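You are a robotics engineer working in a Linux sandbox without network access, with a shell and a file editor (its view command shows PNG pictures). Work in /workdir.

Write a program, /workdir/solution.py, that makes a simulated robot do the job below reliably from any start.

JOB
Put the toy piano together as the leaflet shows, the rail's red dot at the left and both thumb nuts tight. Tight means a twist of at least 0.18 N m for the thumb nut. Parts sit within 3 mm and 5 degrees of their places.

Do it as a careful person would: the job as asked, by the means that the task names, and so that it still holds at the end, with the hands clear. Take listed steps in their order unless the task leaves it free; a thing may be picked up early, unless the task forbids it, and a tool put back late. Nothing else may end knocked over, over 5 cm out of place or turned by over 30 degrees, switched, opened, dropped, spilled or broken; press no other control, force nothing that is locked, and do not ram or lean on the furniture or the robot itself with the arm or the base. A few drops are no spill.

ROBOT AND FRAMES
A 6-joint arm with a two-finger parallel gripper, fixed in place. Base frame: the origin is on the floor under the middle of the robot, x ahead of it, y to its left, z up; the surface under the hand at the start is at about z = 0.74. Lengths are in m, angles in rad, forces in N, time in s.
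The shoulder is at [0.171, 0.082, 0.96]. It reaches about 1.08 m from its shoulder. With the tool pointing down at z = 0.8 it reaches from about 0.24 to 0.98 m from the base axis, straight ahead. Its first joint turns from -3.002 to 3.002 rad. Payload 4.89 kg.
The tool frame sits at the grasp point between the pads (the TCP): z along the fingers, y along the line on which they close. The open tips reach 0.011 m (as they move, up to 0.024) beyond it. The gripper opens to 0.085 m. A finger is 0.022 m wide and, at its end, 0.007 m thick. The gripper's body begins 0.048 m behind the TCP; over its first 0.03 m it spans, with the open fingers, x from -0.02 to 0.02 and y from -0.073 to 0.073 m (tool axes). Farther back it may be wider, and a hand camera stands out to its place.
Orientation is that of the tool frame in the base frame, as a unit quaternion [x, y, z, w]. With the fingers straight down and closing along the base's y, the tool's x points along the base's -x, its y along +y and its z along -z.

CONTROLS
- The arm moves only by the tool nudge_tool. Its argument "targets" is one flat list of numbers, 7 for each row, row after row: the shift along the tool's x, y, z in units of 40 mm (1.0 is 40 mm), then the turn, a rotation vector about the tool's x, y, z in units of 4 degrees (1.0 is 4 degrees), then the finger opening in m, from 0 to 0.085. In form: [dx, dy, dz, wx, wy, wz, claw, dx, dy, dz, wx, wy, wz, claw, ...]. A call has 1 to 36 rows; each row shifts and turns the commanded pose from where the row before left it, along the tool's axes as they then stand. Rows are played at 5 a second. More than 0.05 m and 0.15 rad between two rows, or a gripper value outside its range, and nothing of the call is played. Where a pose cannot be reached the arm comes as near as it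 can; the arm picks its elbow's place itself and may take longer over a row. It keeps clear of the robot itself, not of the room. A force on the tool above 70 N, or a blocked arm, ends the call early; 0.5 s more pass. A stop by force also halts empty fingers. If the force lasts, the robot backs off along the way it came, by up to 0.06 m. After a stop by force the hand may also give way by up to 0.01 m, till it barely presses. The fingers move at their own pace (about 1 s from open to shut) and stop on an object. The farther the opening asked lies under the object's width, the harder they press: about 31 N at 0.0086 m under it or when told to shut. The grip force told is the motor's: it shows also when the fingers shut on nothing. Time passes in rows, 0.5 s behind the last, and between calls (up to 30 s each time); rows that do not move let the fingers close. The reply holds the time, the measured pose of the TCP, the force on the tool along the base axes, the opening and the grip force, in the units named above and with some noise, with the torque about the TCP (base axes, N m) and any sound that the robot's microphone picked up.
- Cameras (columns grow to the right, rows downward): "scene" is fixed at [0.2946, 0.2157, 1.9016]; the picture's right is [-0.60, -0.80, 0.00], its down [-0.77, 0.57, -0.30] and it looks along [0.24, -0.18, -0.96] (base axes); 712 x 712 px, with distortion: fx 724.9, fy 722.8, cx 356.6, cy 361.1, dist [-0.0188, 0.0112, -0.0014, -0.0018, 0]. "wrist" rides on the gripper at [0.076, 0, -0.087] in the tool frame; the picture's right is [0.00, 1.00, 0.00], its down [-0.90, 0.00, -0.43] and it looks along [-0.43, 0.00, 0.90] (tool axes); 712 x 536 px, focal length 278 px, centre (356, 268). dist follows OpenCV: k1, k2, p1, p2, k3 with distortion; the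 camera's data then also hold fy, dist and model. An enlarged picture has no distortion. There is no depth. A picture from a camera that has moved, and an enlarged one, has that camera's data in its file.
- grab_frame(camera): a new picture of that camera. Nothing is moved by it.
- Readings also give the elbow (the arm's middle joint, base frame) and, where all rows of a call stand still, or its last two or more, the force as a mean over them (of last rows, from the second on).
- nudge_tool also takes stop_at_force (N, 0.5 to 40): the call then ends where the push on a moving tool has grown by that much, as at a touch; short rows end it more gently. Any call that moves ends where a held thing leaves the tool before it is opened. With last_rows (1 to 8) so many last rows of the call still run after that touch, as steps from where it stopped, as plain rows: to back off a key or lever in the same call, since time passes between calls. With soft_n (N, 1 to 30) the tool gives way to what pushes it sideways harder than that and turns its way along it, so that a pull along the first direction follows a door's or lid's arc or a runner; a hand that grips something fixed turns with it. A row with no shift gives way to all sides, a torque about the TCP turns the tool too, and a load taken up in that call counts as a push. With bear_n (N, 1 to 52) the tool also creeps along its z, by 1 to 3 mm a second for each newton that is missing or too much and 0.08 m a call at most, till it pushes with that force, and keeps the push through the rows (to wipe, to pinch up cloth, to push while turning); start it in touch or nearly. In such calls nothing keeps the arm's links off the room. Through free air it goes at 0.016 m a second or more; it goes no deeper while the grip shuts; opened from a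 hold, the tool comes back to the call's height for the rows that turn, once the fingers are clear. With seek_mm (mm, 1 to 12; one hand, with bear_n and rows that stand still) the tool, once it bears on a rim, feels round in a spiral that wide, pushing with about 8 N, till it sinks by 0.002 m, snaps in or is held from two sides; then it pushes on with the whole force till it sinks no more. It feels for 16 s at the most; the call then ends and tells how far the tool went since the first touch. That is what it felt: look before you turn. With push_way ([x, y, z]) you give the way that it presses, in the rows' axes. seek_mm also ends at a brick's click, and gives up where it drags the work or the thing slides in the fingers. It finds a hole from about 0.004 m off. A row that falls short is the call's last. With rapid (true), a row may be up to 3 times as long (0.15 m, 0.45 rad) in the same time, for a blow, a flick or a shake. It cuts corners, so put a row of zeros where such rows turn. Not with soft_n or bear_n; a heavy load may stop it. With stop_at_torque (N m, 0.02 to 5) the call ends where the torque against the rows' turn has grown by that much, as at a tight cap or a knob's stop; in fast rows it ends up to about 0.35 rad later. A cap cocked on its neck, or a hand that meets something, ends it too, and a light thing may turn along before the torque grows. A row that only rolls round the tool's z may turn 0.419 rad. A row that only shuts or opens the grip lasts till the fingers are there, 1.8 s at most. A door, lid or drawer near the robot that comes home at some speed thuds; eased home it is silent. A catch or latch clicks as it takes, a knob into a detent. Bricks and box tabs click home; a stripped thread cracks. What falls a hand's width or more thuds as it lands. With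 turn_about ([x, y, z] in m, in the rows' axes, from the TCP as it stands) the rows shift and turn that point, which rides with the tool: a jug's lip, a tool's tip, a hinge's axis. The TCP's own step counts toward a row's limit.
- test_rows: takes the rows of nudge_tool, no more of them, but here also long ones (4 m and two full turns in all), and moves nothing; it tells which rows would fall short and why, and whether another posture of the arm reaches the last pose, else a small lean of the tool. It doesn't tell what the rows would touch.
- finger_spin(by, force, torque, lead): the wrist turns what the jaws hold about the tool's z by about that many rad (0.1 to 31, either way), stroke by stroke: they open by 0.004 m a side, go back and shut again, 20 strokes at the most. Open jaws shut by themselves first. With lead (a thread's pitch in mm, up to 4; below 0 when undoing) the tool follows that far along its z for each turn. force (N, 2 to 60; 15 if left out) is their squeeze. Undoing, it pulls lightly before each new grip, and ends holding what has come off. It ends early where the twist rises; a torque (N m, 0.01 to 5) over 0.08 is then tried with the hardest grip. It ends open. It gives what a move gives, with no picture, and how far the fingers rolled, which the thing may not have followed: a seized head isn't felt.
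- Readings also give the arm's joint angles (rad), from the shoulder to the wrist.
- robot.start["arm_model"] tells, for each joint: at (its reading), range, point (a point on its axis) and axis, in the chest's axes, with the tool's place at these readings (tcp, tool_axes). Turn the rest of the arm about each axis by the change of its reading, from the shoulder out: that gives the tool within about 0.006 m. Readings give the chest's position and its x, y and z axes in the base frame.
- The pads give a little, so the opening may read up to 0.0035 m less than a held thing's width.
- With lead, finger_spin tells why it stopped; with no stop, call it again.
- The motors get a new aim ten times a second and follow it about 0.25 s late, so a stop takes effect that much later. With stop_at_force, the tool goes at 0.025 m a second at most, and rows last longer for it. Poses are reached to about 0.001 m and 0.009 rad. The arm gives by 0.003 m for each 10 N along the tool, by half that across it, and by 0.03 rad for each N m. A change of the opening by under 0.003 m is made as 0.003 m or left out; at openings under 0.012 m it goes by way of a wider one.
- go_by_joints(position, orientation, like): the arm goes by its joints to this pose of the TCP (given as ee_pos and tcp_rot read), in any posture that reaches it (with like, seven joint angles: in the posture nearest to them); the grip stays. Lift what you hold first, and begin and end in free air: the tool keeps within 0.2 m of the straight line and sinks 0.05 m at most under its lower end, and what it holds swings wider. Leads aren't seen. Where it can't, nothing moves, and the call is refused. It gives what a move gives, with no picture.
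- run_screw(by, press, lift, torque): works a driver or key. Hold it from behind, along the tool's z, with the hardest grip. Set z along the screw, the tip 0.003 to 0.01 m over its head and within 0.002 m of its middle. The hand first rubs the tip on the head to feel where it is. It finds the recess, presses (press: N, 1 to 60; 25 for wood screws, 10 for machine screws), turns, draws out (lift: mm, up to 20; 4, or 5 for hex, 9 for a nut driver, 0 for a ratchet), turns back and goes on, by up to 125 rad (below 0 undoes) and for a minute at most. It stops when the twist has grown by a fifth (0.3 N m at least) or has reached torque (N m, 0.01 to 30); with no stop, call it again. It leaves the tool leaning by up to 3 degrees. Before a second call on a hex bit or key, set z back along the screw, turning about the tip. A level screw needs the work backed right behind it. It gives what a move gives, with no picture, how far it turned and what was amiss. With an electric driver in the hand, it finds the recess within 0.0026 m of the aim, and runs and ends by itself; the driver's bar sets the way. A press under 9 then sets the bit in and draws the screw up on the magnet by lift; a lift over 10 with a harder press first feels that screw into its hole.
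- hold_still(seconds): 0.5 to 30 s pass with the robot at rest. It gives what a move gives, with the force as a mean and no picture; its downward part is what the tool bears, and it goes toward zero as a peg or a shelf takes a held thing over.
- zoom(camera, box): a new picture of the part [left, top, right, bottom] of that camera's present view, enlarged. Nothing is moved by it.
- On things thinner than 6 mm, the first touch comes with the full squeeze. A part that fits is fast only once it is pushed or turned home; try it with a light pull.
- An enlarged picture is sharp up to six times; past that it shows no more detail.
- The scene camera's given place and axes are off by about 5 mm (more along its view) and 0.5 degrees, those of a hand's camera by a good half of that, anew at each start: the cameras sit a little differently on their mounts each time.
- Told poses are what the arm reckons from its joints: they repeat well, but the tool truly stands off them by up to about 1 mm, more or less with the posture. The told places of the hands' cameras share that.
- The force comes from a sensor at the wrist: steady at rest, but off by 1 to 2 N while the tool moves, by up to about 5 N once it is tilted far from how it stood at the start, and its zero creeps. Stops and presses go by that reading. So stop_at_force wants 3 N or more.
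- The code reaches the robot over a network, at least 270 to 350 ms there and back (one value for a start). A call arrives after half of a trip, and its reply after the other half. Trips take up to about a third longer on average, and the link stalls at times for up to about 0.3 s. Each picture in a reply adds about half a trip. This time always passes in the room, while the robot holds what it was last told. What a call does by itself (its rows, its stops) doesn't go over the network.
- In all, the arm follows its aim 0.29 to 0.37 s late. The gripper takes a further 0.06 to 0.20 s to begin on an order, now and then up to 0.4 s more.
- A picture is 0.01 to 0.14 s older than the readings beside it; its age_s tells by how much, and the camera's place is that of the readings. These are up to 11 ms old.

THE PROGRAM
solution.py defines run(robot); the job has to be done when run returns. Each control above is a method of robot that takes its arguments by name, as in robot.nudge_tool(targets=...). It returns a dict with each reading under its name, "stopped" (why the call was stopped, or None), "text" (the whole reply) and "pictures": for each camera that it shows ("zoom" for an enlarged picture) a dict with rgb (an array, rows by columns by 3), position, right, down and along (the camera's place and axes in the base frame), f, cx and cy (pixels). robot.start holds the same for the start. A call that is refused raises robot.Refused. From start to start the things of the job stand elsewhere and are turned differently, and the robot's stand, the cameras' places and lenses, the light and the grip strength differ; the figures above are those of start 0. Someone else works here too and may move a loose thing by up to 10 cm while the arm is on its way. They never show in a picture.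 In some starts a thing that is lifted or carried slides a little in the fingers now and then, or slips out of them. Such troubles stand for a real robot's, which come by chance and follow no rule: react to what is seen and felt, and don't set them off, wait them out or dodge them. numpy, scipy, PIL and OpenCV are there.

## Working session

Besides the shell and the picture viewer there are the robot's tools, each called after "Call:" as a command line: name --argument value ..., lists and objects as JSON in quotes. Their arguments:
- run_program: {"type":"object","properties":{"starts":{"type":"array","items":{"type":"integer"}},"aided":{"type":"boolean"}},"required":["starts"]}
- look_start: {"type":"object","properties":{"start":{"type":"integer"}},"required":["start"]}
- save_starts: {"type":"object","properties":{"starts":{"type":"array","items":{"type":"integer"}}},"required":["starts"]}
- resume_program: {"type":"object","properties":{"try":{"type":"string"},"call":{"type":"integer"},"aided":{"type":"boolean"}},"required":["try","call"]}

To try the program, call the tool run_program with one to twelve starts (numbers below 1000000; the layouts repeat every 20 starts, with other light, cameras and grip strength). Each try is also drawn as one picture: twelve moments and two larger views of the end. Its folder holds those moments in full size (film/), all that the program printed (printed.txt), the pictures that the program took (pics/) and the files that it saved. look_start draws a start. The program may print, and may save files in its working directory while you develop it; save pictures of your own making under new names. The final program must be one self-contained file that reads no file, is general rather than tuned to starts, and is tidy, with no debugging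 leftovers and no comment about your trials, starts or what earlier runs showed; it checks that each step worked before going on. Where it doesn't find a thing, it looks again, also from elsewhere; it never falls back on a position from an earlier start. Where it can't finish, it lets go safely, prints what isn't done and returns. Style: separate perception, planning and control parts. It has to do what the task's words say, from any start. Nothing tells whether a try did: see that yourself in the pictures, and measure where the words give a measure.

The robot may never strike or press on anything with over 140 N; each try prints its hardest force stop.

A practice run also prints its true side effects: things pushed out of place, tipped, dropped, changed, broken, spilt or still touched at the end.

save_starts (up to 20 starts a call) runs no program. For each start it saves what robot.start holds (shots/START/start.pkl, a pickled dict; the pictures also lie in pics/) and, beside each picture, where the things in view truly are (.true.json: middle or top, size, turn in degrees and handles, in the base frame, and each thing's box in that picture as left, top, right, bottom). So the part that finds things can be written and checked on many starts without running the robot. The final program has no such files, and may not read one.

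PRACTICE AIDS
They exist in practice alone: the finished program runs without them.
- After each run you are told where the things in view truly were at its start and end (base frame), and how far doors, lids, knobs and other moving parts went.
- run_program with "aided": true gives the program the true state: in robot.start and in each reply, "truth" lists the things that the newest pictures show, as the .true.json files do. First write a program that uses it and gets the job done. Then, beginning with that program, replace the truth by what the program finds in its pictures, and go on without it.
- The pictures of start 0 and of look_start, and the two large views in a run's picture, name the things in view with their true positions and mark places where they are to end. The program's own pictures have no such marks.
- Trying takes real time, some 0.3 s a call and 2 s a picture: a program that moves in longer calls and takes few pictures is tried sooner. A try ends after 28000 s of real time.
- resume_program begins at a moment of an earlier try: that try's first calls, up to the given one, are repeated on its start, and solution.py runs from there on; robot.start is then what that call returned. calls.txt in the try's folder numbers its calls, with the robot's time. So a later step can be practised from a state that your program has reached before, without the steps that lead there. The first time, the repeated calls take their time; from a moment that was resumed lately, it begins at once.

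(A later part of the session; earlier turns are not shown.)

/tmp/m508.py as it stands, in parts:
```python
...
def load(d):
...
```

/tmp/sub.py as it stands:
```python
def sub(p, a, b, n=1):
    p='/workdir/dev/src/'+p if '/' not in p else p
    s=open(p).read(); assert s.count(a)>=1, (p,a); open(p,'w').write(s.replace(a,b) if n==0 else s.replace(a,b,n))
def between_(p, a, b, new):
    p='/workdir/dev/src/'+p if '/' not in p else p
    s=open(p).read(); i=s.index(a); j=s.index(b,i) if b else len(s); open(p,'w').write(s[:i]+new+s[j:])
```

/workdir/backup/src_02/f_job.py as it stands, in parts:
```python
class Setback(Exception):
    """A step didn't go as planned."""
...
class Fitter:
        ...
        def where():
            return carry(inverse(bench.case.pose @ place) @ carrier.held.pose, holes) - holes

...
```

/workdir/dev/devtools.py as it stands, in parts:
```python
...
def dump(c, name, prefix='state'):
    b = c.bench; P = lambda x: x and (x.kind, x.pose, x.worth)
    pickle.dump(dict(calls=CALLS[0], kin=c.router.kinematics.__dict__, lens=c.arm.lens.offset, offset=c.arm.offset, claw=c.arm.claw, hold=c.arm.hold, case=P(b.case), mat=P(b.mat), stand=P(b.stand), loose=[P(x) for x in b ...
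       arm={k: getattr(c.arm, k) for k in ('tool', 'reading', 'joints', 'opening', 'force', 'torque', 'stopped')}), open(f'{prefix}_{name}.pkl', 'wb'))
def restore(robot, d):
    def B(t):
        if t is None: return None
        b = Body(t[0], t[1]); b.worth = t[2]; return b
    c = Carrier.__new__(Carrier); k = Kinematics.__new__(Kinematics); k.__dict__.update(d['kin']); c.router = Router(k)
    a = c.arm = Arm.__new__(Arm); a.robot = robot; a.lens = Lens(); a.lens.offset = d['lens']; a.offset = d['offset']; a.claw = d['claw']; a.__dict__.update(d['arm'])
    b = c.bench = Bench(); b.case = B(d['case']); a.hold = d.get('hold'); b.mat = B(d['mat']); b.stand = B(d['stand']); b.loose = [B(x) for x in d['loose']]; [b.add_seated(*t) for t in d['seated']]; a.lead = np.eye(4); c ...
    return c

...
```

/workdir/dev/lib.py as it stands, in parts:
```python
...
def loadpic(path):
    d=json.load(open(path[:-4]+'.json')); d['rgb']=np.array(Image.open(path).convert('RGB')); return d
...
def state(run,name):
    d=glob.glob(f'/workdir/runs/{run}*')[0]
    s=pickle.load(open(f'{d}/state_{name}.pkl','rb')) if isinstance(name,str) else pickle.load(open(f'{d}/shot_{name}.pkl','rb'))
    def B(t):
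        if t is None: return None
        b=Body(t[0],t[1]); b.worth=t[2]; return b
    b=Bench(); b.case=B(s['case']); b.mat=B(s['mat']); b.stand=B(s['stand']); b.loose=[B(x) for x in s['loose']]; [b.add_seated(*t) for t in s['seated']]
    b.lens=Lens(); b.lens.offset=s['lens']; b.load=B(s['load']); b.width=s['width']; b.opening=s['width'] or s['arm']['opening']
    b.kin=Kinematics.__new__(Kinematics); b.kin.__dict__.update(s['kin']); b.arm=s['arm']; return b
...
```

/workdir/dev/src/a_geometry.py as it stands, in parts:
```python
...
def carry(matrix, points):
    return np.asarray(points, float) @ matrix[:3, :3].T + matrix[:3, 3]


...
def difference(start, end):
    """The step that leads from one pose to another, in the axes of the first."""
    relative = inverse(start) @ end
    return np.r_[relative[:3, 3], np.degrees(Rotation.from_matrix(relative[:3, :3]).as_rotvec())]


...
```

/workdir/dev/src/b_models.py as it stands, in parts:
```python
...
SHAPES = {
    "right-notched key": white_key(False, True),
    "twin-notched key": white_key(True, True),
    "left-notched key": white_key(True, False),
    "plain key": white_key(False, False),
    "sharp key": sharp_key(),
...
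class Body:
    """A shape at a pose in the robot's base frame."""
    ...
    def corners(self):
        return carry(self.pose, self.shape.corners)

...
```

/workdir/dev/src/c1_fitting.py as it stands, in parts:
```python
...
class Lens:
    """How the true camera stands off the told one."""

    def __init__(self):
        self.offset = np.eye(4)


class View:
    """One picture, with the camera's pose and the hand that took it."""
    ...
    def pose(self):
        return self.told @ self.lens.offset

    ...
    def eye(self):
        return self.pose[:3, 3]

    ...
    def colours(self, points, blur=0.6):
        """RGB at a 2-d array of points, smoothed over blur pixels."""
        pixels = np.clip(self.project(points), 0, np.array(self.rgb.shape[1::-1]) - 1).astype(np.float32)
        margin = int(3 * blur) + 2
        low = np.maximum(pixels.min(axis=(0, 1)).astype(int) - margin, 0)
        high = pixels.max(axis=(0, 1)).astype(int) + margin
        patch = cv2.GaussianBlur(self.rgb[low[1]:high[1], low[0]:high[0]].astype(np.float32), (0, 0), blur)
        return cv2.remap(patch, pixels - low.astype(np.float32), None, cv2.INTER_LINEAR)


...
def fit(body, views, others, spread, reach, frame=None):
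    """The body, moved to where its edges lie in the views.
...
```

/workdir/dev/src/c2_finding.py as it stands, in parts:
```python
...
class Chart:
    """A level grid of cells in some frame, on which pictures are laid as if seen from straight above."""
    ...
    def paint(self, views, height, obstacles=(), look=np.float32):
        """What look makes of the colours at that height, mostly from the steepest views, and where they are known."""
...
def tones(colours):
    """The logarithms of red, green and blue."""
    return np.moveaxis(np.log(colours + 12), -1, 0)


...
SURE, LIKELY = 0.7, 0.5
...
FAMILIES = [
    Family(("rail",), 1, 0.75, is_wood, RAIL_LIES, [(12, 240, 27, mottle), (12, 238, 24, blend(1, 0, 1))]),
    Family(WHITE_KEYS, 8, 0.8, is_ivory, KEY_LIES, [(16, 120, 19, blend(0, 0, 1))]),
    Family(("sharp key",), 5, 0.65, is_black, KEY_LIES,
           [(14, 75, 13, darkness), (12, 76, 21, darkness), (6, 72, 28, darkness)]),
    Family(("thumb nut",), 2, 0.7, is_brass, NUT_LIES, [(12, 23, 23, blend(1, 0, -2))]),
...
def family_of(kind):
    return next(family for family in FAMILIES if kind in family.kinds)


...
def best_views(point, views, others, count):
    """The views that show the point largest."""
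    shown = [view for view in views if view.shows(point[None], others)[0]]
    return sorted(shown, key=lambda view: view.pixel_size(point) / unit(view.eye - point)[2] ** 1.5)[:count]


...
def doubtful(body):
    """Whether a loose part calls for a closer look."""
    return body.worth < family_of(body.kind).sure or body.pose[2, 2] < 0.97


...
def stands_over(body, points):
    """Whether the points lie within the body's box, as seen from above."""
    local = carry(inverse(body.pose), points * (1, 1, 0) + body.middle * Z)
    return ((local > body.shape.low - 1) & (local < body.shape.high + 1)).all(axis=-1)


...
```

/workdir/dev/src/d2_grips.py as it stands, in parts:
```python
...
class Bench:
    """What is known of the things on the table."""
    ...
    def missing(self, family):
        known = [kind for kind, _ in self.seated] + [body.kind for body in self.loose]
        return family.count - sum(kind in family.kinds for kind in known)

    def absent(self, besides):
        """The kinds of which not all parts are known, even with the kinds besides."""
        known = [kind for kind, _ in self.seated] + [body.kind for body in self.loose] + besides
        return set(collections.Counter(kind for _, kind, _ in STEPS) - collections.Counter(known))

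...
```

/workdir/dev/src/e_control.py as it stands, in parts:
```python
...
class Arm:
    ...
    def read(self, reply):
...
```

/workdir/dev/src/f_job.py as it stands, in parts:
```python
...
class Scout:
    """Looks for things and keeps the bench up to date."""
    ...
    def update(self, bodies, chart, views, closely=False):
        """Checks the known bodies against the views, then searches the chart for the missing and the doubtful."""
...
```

```bash
cd /workdir; sed -n 830,1160p solution.py
```

```text
def lying_frame(body):
    """Level axes at the body's middle, x along its length."""
    return pose(body.middle) @ turn(Z, heading(long_axis(body)))


def best_views(point, views, others, count):
    """The views that show the point largest."""
    shown = [view for view in views if view.shows(point[None], others)[0]]
    return sorted(shown, key=lambda view: view.pixel_size(point) / unit(view.eye - point)[2] ** 1.5)[:count]


def with_stand(body):
    """The stand that an upright music rest is in, as a list."""
    upright = body.kind == "music rest" and body.pose[2, 2] > 0.9
    return [Body("stand", body.pose)] if upright else []


def variants(body):
    """Every part of the body's family, each way round, that would fill the same box."""
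    flips = [np.eye(4), turn(X, 180), turn(Y, 180), turn(Z, 180)]
    centred = body.pose @ pose(body.shape.middle)
    return [Body(kind, centred @ flip @ pose(-SHAPES[kind].middle))
            for kind in family_of(body.kind).kinds for flip in flips]


def agree(one, other, tolerance):
    """Whether two bodies are the same part in the same pose, within tolerance in mm and degrees."""
    return one.kind == other.kind and np.abs(difference(one.pose, other.pose)).max() < tolerance


class Witness:
    """Tells from some views which loose part lies at a place and how, among other things on or beside the mat."""

    def __init__(self, views, others, mat):
        self.views, self.others, self.mat = views, others, mat

    def worth(self, body):
        """The merit, less where the part lies oddly or sinks into something, or isn't as dark as a sharp key is.

        Of the music rest's two like faces, the one toward the player counts as its front.
        """
        solid = [other for other in self.others if (body.kind, other.kind) != ("music rest", "stand")]
        depth = -clearance(body, [self.mat, Body("table", self.mat.pose), *solid], 0)
        value = merit(body, self.views, self.others + with_stand(body)) + 0.04 * (body.pose[2, 2] > 0.9)
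        value -= 0.12 * (body.kind == "music rest" and body.pose[:3, 1] @ self.mat.pose[:3, 1] < -0.5)
        if body.kind == "sharp key" and len(self.views) > 1:
            inside = carry(body.pose, [[(0, y, z) for y in range(-55, 10, 5)] for z in (3, 9, 14)])
            shades = [np.median(view.colours(inside)[..., 1], axis=1).min() / np.percentile(view.rgb[..., 1], 75)
                      for view in self.views]
            value -= 0.6 * max(0, min(shades) - 0.25)
        return value - 0.06 * np.clip(depth - 2, 0, 5)

    def best_guess(self, guesses, spread, reach, belief=None):
        """The guess that is borne out best once it is fitted. In doubt, one that agrees with the belief wins."""
        def fitted(guess, scale):
            body = fit(guess, self.views, self.others + with_stand(guess), scale * np.array(spread), scale * reach,
                       lying_frame(guess))
            body.worth = self.worth(body)
            return body

        def score(body):
            return body.worth + 0.04 * (belief is not None and agree(body, belief, 25))

        def best_variant(body):
            return max([body] + [fitted(rival, 0.6) for rival in variants(body) if body.worth > 0.38], key=score)

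        best = best_variant(max((fitted(guess, 1) for guess in guesses), key=score))
        if len(self.views) > 1 and 0.38 < best.worth < family_of(best.kind).sure:
            leaning = self.freely_fitted(best)
            if leaning.worth > max(0.62, best.worth + 0.06):
                return best_variant(leaning)
        return best

    def freely_fitted(self, body):
        """The part, fitted with leave to lean any way."""
        frame = lying_frame(body)
        corners = carry(inverse(frame), body.corners)
        arms = [np.linalg.norm(np.cross(corners, axis), axis=1).max() for axis in (X, Y, Z)]
        found = search(body, self.views, self.others, np.r_[3, 3, 3, np.degrees(5 / np.array(arms))], frame, 14)
        found.worth = self.worth(found)
        return found

    def identify(self, kinds, lies, place):
        """Which of the kinds lies at a bar's place, and how."""
        guesses = [laid_down(Body(kind, place @ turn(Z, angle) @ lie @ pose(-SHAPES[kind].middle)), self.mat)
                   for kind, lie, angle in itertools.product(kinds, lies, (0, 180))]
        return self.best_guess(guesses, (5, 4, 0.7, 1.5, 1, 4), 10)

    def recheck(self, body):
        """The part as these views show it, or None if it isn't there."""
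        found = self.best_guess(variants(body), (2, 2, 0.3, 0.5, 0.2, 2), 7, body)
        return found if found.worth > LIKELY else None


def doubtful(body):
    """Whether a loose part calls for a closer look."""
    return body.worth < family_of(body.kind).sure or body.pose[2, 2] < 0.97


def find_at_seat(seat, views, others):
    """The part on its pins or, failing that, anyhow near its seat; None if it isn't seen."""
    frame = pose(seat.middle)
    found = search(seat, views, others, (0.5, 0.5, 4, 3, 1.5, 8 if seat.kind == "thumb nut" else 0.4), frame)
    if found.worth < LIKELY:
        found = search(Body(seat.kind, raised(seat.pose, 10)), views, others, (4, 4, 7, 6, 10, 4), frame, 30)
    if seat.kind == "rail" and spots_agree(found, views, others) < 0:
        found.pose = found.pose @ turn(Z, 180)
    return found if found.worth > 0.45 else None


def find_in_hand(held, view, others, pads):
    """The held part as the view shows it. If it isn't plainly where it was gripped, it may have slid down or turned."""
    found = search(held, [view], others, (1.5, 0.4, 1, 1, 2, 0.7), pads, 6)
    if found.worth < 0.55 or np.abs(difference(pads, found.pose @ inverse(held.pose) @ pads)).max() > 1.8:
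        for slide in (0, 4, 8, 12, 16):
            lower = Body(held.kind, raised(held.pose, -slide))
            rival = search(lower, [view], others, (2, 0.4, 2, 1.2, 6, 1), pads, 8)
            found = rival if rival.worth > found.worth + 0.015 else found
    return found


def is_home(body, seat):
    angles = difference(seat.pose, body.pose)[3:] * (1, 1, seat.kind != "thumb nut")
    return np.linalg.norm(body.middle - seat.middle) < 2.6 and np.abs(angles).max() < 4


def on_stud(part, seat):
    """Whether a part is a thumb nut that sits upright on the stud of its seat."""
    off = np.abs(carry(inverse(seat.pose), part.pose[:3, 3]))
    return part.kind == seat.kind == "thumb nut" and part.pose[2, 2] > 0.97 and (off < (2.5, 2.5, 14)).all()


def by_bars(family, count, chart, views, others):
    """Places at which a part of the family may lie, going by its colour, the likeliest first."""
    ranked = []
    for height, length, width, feature in family.bars:
        colours, known = chart.paint(views, height, [body for body in others if body.kind == "case"])
        known &= chart.uncovered(others)
        if known.any():
            ranked += enumerate(chart.bars(feature(*tones(colours)), known, length, width, count))
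    return [(place, family.lies) for _, place in sorted(ranked, key=operator.itemgetter(0))]


def by_outlines(family, count, chart, views, others, mat):
    """Places at which a part of the family may lie, and how, going by its edges. Shadows don't mislead this."""
    floor = np.where(stands_over(mat, chart.points), 0, -MAT_THICKNESS)
    free = ndimage.minimum_filter(chart.uncovered(others), 3)

    def look(colours):
        tinted = family.hue(*tones(colours))
        edges = edge_field(colours) * ndimage.maximum_filter(tinted, 5)
        return cv2.GaussianBlur(np.dstack([edges.real, edges.imag, tinted]), (0, 0), 0.7)

    @functools.cache
    def layer_at(height):
        return cv2.split(chart.paint(views, floor + height, others, look)[0] * free[..., None])

    kind, ranked = family.kinds[0], []
    for lie in family.lies:
        places = chart.outlines(layer_at, Body(kind, lie @ pose(-SHAPES[kind].middle)), count)
        ranked += enumerate((place, [lie]) for place in places)
    return [guess for _, guess in sorted(ranked, key=operator.itemgetter(0))]


def find_parts(family, count, chart, views, mat, others, believed=()):
    """Up to count parts of a family within the chart, apart from the other things, the surest first."""
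    def sure():
        return [body for body in found if body.worth > SURE]

    def look_into(guesses):
        for place, lies in guesses:
            near = best_views(place[:3, 3] + 10 * Z, views, others, 3)
            if near and len(sure()) < count and not any(stands_over(body, place[:3, 3]) for body in sure()):
                found.append(Witness(near, others + sure(), mat).identify(family.kinds, lies, place))

    found = list(believed)
    if "sharp key" in family.kinds:
        look_into(by_outlines(family, count + 2, chart, views, others, mat))
    if len(sure()) < count:
        look_into(by_bars(family, count + 7, chart, views, others))
    return credible(found, others)[:count]


def credible(bodies, others):
    """Those of the bodies that can all be there among the others, the surest first."""
    kept = []
    for body in sorted(bodies, key=operator.attrgetter("worth"), reverse=True):
        if body.worth > LIKELY and not any(overlap(body, other) for other in others + kept):
            kept.append(body)
    return kept


def stands_over(body, points):
    """Whether the points lie within the body's box, as seen from above."""
    local = carry(inverse(body.pose), points * (1, 1, 0) + body.middle * Z)
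    return ((local > body.shape.low - 1) & (local < body.shape.high + 1)).all(axis=-1)


def overlap(one, other):
    """Whether two bodies can't both be there."""
    cores = carry(one.pose, [solid.corners.mean(axis=0) for solid in one.shape.solids])
    return other.distance(cores).min() < -1 or clearance(one, [other], 1) < -3


# =============================================================================
# Perception: finding a part that has fallen and lies anyhow, on or against other things.
# =============================================================================

class EdgeCloud:
    """The points over a chart at which several views show the same edge, and which no known thing explains."""

    def __init__(self, chart, top, views, known, hue):
        self.corner = chart.frame @ shift(*chart.grid[0, 0, :2], -MAT_THICKNESS)
        self.cell = chart.cell
        layers = [self.layer(chart.points + height * Z, views, known, hue)
                  for height in np.arange(-MAT_THICKNESS, top, self.cell)]
        votes, depths = (np.array(layer).transpose(2, 1, 0) for layer in zip(*layers))
        cells = np.argwhere(np.abs(votes) > 0.52 * len(views))
        cells = cells[self.unrivalled(carry(self.corner, self.cell * cells), np.abs(votes[tuple(cells.T)]), views)]
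        self.cells = cells[depths[tuple(cells.T)] > 2.5]
        edges = np.zeros(votes.shape, np.complex64)
        edges[tuple(self.cells.T)] = -votes[tuple(self.cells.T)] / len(views)
        self.headings = np.degrees(np.angle(edges[tuple(self.cells.T)])) / 2
        edges = ndimage.gaussian_filter(edges, 1.1)
        self.edges, self.depths = np.pad(edges / (np.abs(edges) + 0.06), 1), np.pad(depths, 1, mode="edge")

    @staticmethod
    def unrivalled(points, votes, views):
        """Whether each point has the most votes on its sight lines, in most views."""
        wins = np.zeros(len(points))
        for view in views:
            pixels = tuple(np.clip(view.project(points).astype(int), 0, np.array(view.rgb.shape[1::-1]) - 1).T)
            most = np.zeros(view.rgb.shape[1::-1])
            np.maximum.at(most, pixels, votes)
            wins += votes > ndimage.maximum_filter(most, 5)[pixels] - 0.3
        return wins > len(views) / 2

    @staticmethod
    def layer(points, views, known, hue):
        """At each point, the sum of the views' edges as double-angle vectors, and the distance to known things."""
        votes, objections = np.zeros(points.shape[:2], complex), np.zeros(points.shape[:2])
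        for view in views:
            colours, framed = view.colours(points, 0.8), view.frames(points)
            objections += framed & ~ndimage.maximum_filter(hue(*tones(colours)), 5)
            votes += edge_field(colours) * framed
        depths = np.full(points.shape[:2], 5.0)
        for body in known:
            local = carry(inverse(body.pose), points)
            near = ((local > body.shape.low - 5) & (local < body.shape.high + 5)).all(axis=2)
            if near.any():
                depths[near] = np.minimum(depths[near], body.shape.distance(local[near]))
        return votes * (objections <= len(views) // 4), depths

    def score(self, poses, points, along):
        """How well edge points, moved by each pose, lie along the cloud's edges and just touch the known things."""
        turns = poses[:, :3, :3].transpose(0, 2, 1).astype(np.float32)
        cells = np.rint((points @ turns + poses[:, None, :3, 3]) / self.cell).astype(int) + 1
        cells = np.ravel_multi_index(tuple(np.moveaxis(cells, -1, 0)), self.edges.shape, mode="clip")
        ways = along @ turns
        match = np.maximum(0, (self.edges.flat[cells] * (ways[..., 0] - 1j * ways[..., 1]) ** 2).real) ** 2
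        depths = self.depths.flat[cells]
        return (match - 0.3 * np.clip(-1 - depths, 0, 3)).mean(axis=1) - 0.02 * np.maximum(0, depths.min(axis=1) - 2)

    def guesses(self, kind, count):
        """The count best poses of a part: an edge of it is laid along one of the cloud at random, then improved."""
        if not len(self.cells):
            return []
        random, shape, size = np.random.default_rng(0), SHAPES[kind], 60000
        chosen = random.permutation(len(shape.points))[:160]
        points = shape.points[chosen] - shape.middle
        score = functools.partial(self.score, points=points, along=shape.along[chosen])
        mine, theirs = random.integers(len(shape.points), size=size), random.integers(len(self.cells), size=size)
        along = shape.along[mine]
        aside = unit(np.cross(along, random.normal(size=(size, 3))))
        angles = np.c_[self.headings[theirs] + random.choice([0, 180], size), random.normal(0, 10, size)]
        poses = np.tile(np.eye(4), (size, 1, 1))
        poses[:, :3, :3] = (Rotation.from_euler("ZY", angles, degrees=True).as_matrix()
                            @ np.stack([along, aside, np.cross(along, aside)], axis=1))
        arms = np.einsum("nij,nj->ni", poses[:, :3, :3], shape.points[mine] - shape.middle)
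        poses[:, :3, 3] = self.cell * self.cells[theirs] - arms
        poses = poses[np.argsort(-score(poses))[:300]]
        radii = np.linalg.norm(np.cross(points[:, None], np.eye(3)), axis=2).max(axis=0)
        for reach in (4, 3, 3, 2, 2, 1.5, 1, 1):
            steps = np.tile(np.eye(4), (40, 1, 1))
            steps[1:, :3, 3] = random.normal(0, reach / 2, (39, 3)) * np.sqrt(radii.max() / radii)
            steps[1:, :3, :3] = Rotation.from_rotvec(random.normal(0, reach / 2, (39, 3)) / radii).as_matrix()
            rivals = poses[:, None] @ steps
            best = score(rivals.reshape(-1, 4, 4)).reshape(len(poses), -1).argmax(axis=1)
            poses = rivals[np.arange(len(poses)), best]
        bodies = []
        for where in poses[np.argsort(-score(poses))]:
            body = Body(kind, self.corner @ where @ pose(-shape.middle))
            if len(bodies) < count and not any(agree(body, other, 6) for other in bodies):
                bodies.append(body)
        return bodies


def find_stray(family, kinds, cloud, witness):
    """As a list, the part of one of these kinds that explains the cloud best, if any does so well."""
    def fitted(guess):
        body = fit(guess, witness.views, witness.others, (2, 2, 2, 5, 3, 3), 5, lying_frame(guess))
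        body.worth = witness.worth(body)
        return body

    worth = operator.attrgetter("worth")
    best = max((fitted(guess) for kind in kinds for guess in cloud.guesses(kind, 12)), key=worth, default=None)
    if best is None:
        return []
    if best.worth < family.sure:
        lengthwise, reach = np.eye(3)[(best.shape.high - best.shape.low).argmax()], 0.65 * best.shape.radius
        best = max([best] + [fitted(Body(rival.kind, rival.pose @ pose(slide * lengthwise)))
                             for rival in variants(best) if rival.kind == best.kind
                             for slide in np.arange(-reach, reach + 4, 7)], key=worth)
    best = witness.best_guess([best], (1.5, 1.5, 1.5, 3, 2, 2), 4)
    return [best] * int(best.worth > 0.58)


# =============================================================================
# Planning: reach, clearance, routes and grips.
# =============================================================================

class Kinematics:
    """The arm's joint model, as the robot tells it."""

    MARGIN = np.array([0.1, 0.1, -0.01, 0.25, 0.1, 0.1, 0.05])
    # For readings of the second joint, the reading of the first at which the elbow meets the robot's body.
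    BODY = ((0.1, 0.25, 0.32, 0.47, 0.6, 0.73, 1.2), (-2.05, -1.93, -1.89, -1.89, -1.97, -2.05, -2.4))

    def __init__(self, start):
        model, chest = start["arm_model"], np.array(start["chest position"])
```

```bash
cd /workdir/dev; cat /tmp/sub.py; grep -n "Lens\|lens" src/*.py | head -40; grep -n "def find_mat" -A12 src/c2_finding.py; grep -n "bench.mat = " -B3 -A3 src/f_job.py; grep -n "foot = max" src/*.py
```

```text
def sub(p, a, b, n=1):
    p='/workdir/dev/src/'+p if '/' not in p else p
    s=open(p).read(); assert s.count(a)>=1, (p,a); open(p,'w').write(s.replace(a,b) if n==0 else s.replace(a,b,n))
def between_(p, a, b, new):
    p='/workdir/dev/src/'+p if '/' not in p else p
    s=open(p).read(); i=s.index(a); j=s.index(b,i) if b else len(s); open(p,'w').write(s[:i]+new+s[j:])
src/c1_fitting.py:7:class Lens:
src/c1_fitting.py:17:    def __init__(self, picture, opening, lens):
src/c1_fitting.py:18:        self.rgb, self.lens = picture["rgb"], lens
src/c1_fitting.py:27:        return self.told @ self.lens.offset
src/c1_fitting.py:221:def calibrate(case, views, lens):
src/c1_fitting.py:222:    """Fits the case's pose and the lens together, from views with the camera turned different ways."""
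src/c1_fitting.py:230:        change = settled_step(traces, levers, spread, np.zeros(12), np.r_[upright, difference(lens.offset, np.eye(4))])
src/c1_fitting.py:232:        lens.offset = lens.offset @ step(change[6:])
src/e_control.py:18:        self.claw, self.hold, self.lens, self.offset = FULL_OPENING, None, Lens(), np.eye(4)
src/e_control.py:148:        view = View(picture, self.opening if opening is None else opening, self.lens)
src/f_job.py:91:        """Measures the case, and the lens with it, from five sides."""
src/f_job.py:92:        bench, lens = self.bench, self.arm.lens
src/f_job.py:94:            lens.offset = np.eye(4)
src/f_job.py:98:                bench.case = calibrate(bench.case, views, lens)
src/f_job.py:99:                note("case", merit(bench.case, views, ()), difference(np.eye(4), lens.offset))
141:def find_mat(views, case):
142-    """The grey-green mat that the case stands on."""
143-    chart = Chart(case.pose, (-640, 640), (-320, 280), 4.0)
144-    colours, known = chart.paint(views, 0, [case])
145-    red, green, blue = tones(colours)
146-    coolness = np.where(known, np.clip((green + blue) / 2 - red, -0.3, 0), -0.3 * ~stands_over(case, chart.points))
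147-    size = (SHAPES["mat"].high - SHAPES["mat"].low)[:2] / chart.cell
148-    middle = chart.points.reshape(-1, 3)[cv2.blur(coolness, tuple(size.astype(int))).argmax()]
149-    return fit(Body("mat", pose(middle, case.pose[:3, :3])), views, [case], (10, 10, 0.3, 0.02, 0.02, 2), 24)
150-
151-
152-SURE, LIKELY = 0.7, 0.5
153-WHITE_KEYS = ("right-notched key", "twin-notched key", "left-notched key", "plain key")
124-        for station in carry(bench.case.pose, self.STATIONS):
125-            if self.carrier.view_from_afar(station, 330, heading(bench.case.pose[:3, 1]) + aside, lean):
126-                views.append(self.arm.photograph(CLEAR_VIEW))
127:        bench.mat = bench.mat or find_mat(views, bench.case)
128-        known = list(bench.loose)
129-        self.update(known, Chart(bench.case.pose, (-580, 580), (-340, 170), 1.5), views)
130-        for body in known:
src/d2_grips.py:93:        foot = max(SHAPES["mat"].high[1], corners[corners[:, 0] > 0, 1].max()) + 5
```

```bash
cd /workdir/dev; cat > /tmp/ed.py <<'E'
import sys; sys.path.insert(0,'/tmp')
from sub import *
sub('c1_fitting.py','''    """How the true camera stands off the told one."""

    def __init__(self):
        self.offset = np.eye(4)
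''','''    """How the true camera stands off the told one, and the gains for red, green and blue that undo its colour cast."""

    def __init__(self):
        self.offset, self.gains = np.eye(4), np.ones(3, np.float32)
''')
sub('c1_fitting.py','return cv2.remap(patch, pixels - low.astype(np.float32), None, cv2.INTER_LINEAR)','return cv2.remap(patch, pixels - low.astype(np.float32), None, cv2.INTER_LINEAR) * self.lens.gains')
between_('c2_finding.py','def find_mat(views, case):','SURE, LIKELY','''MAT_TINT = np.array([0.91, 1.0, 0.9])


def tints(colours):
    """Red, green and blue as shares of green."""
    return (colours + 1) / (colours[..., 1:2] + 1)


def balance(lens, views, case):
    """Sets the lens's gains so that the mat, right and left of the case, has its own grey-green tint."""
    colours, known = Chart(case.pose, (-400, 400), (-90, 90), 4.0).paint(views, 0, [case])
    if known.any():
        lens.gains *= MAT_TINT / np.median(tints(colours[known]), axis=0)


def find_mat(views, case):
    """The mat that the case stands on, or None."""
    chart = Chart(case.pose, (-640, 640), (-320, 280), 4.0)
    colours, known = chart.paint(views, 0, [case])
    likeness = np.clip(1.3 - np.linalg.norm(tints(colours) - MAT_TINT, axis=2) / 0.15, 0, 1)
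    likeness = np.where(known, likeness, stands_over(case, chart.points))
    size = (SHAPES["mat"].high - SHAPES["mat"].low)[:2] / chart.cell
    cover = cv2.blur(likeness, tuple(size.astype(int)), borderType=cv2.BORDER_CONSTANT)
    guess = Body("mat", pose(chart.points.reshape(-1, 3)[cover.argmax()], case.pose[:3, :3]))
    mat = fit(guess, views, [case], (10, 10, 0.3, 0.02, 0.02, 2), 24)
    return mat if cover.max() > 0.5 and stands_over(mat, case.middle) else None


''')
sub('f_job.py','''        bench.mat = bench.mat or find_mat(views, bench.case)
''','''        if bench.mat is None:
            balance(self.arm.lens, views, bench.case)
            bench.mat = find_mat(views, bench.case)
        if bench.mat is None:
            raise Setback("the mat wasn't found")
''')
sub('d2_grips.py','foot = max(SHAPES["mat"].high[1], corners[corners[:, 0] > 0, 1].max()) + 5','foot = corners[corners[:, 0] > 0, 1].max(initial=SHAPES["mat"].high[1]) + 5')
E
python3 /tmp/ed.py
cat > /tmp/mall2.py <<'E'
import sys; sys.path.insert(0,'/workdir/dev'); sys.path.insert(0,'/tmp')
import os; os.environ['OMP_NUM_THREADS']='1'; os.environ['OPENBLAS_NUM_THREADS']='1'
from lib import *
cv2.setNumThreads(1)
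from multiprocessing import Pool
def cached(d,gain=(1,1,1),gamma=1):
    lens=Lens(); C,lens.offset=pickle.load(open(f'/tmp/cal_{os.path.basename(d)}.pkl','rb'))
    z=[f for f in sorted(glob.glob(d+'/pics/*zoom.png'),key=lambda f:int(os.path.basename(f).split('_')[0]))][5:17]
    ps=[loadpic(f) for f in z]
    for p in ps: p['rgb']=np.clip(255*(p['rgb']/255.)**gamma*gain,0,255).astype(np.uint8)
    return Body('case',C),[View(p,85.1,lens) for p in ps],lens
def work(d):
    out=[]
    for gain in ((1,1,1),(0.88,1,1.12),(1.12,1,0.88)):
        case,views,lens=cached(d,gain)
        balance(lens,views,case); mat=find_mat(views,case)
        out.append(None if mat is None else difference(case.pose,mat.pose)[[0,1,5]].round(1))
        if gain==(1,1,1): g=lens.gains.copy()
    return os.path.basename(d),g,out
if __name__=='__main__':
    ds=[d for d,o in pickle.load(open('/tmp/mall.pkl','rb')) if o]
    with Pool(2) as p: R=p.map(work,ds,1)
    bad=0
    for n,g,o in R:
        ok=all(x is not None and abs(x[0])<3 and abs(x[1]+12)<2 for x in o); bad+=not ok
        if not ok or '508' in n: print(n,g,*o)
    print(len(R),bad,np.mean([g for _,g,_ in R],axis=0),np.std([g for _,g,_ in R],axis=0))
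E
time timeout 570 python3 /tmp/mall2.py
```

```text
042_start508 [1.11 1.   0.91] [  0.5 -12.    0.2] [  0.5 -12.    0.2] [  0.5 -12.    0.2]
68 0 [1.   1.   1.01] [0.04 0.   0.04]
real	1m24.732s
user	2m18.183s
sys	0m4.941s
```

```bash
cd /workdir/dev; cat > /tmp/sall.py <<'E'
import sys; sys.path.insert(0,'/tmp')
from mall2 import *
import lib
lib.note=lambda *a:None
def survey(d,gain,gamma):
    case,views,lens=cached(d,gain,gamma)
    b=Bench(); b.case=case; balance(lens,views,case); b.mat=find_mat(views,case)
    s=Scout.__new__(Scout); s.bench=b
    s.update([],Chart(case.pose,(-580,580),(-340,170),1.5),views)
    return b,views
def hues(b,views):
    out={}
    for p in b.loose:
        f=family_of(p.kind); v=best_views(p.middle,views,[b.case],1)
        if not v: continue
        pts=carry(p.pose,p.shape.points); top=pts[pts[:,2]>pts[:,2].max()-2]; top=top*.75+.25*top.mean(0)
        t=tones(v[0].colours(top[None])); out.setdefault(f.kinds[0][:5],[]).append((f.hue(*t).mean(),np.median(t[1]),np.median(t[0]-t[1]),np.median(t[1]-t[2])))
    return out
def work(a):
    d,gain,gamma=a; t=time.time()
    b,views=survey(d,gain,gamma)
    return os.path.basename(d),gain,gamma,[b.missing(f) for f in FAMILIES],sum(doubtful(x) for x in b.loose),sorted(b.absent([])),hues(b,views),time.time()-t
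if __name__=='__main__':
    ds=[d for d,o in pickle.load(open('/tmp/mall.pkl','rb')) if o]
    jobs=[(d,(1,1,1),1) for d in ds if d.split('/')[-1][:3] in('042',) or d[-3:] in ('401','455','477','404','443','476','442','458')]
    with Pool(2) as p: R=p.map(work,jobs,1)
    H={}
    for r in R:
        print(*r[:6],round(r[7]))
        for k,v in r[6].items(): H.setdefault(k,[]).extend(v)
    for k,v in H.items(): print(k,'pass/g/r-g/g-b pct 3,50,97\n',np.percentile(v,(3,50,97),axis=0))
E
time timeout 570 python3 /tmp/sall.py
```

```text
real	9m30.013s
user	0m0.432s
sys	0m0.071s
```

```bash
cd /workdir/dev; pkill -f sall.py; cat > /tmp/s1.py <<'E'
import sys; sys.path.insert(0,'/tmp')
from sall import *
r=work(('/workdir/runs/042_start508',(1,1,1),1)); print(*r[:6],round(r[7]))
for k,v in r[6].items(): print(k,np.array(v))
E
time timeout 400 python3 /tmp/s1.py
```

```text
042_start508 (1, 1, 1) 1 [0, 0, 1, 0, 0] 3 ['sharp key'] 123
rail [[0.87 5.49 0.04 0.1 ]]
right [[0.77 5.37 0.01 0.06]
 [0.95 5.35 0.01 0.08]
 [0.64 5.39 0.   0.06]
 [0.99 5.55 0.01 0.07]
 [0.97 5.42 0.01 0.05]
 [0.82 5.39 0.01 0.06]
 [0.97 5.43 0.01 0.05]
 [1.   5.46 0.01 0.06]]
sharp [[ 0.68  3.65 -0.05  0.04]
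 [ 0.94  3.63 -0.05  0.  ]
 [ 1.    3.81 -0.03  0.02]
 [ 1.    3.92 -0.    0.05]]
thumb [[1.   4.36 0.33 1.22]
 [1.   4.56 0.31 1.2 ]]
music [[1.   5.36 0.04 0.14]]
real	2m3.761s
user	1m56.186s
sys	0m0.566s
```

```bash
cd /workdir/dev && pkill -f sall.py; python3 - <<'E'
import re
s=open('devtools.py').read()
s=s.replace("lens=c.arm.lens.offset,","lens=c.arm.lens.offset, gains=c.arm.lens.gains,").replace("a.lens.offset = d['lens'];","a.lens.offset = d['lens']; a.lens.gains = d.get('gains', a.lens.gains);")
open('devtools.py','w').write(s)
s=open('lib.py').read()
s=s.replace("b.lens.offset=s['lens'];","b.lens.offset=s['lens']; b.lens.gains=s.get('gains',b.lens.gains);")
open('lib.py','w').write(s)
E
cp -r src ../backup/src_12 && python3 finalize.py
```

```text
unused local darkness blue
unused local darkness red
unused local is_black blue
unused local is_wood blue
unused def run
undefined set()
2418 lines
```

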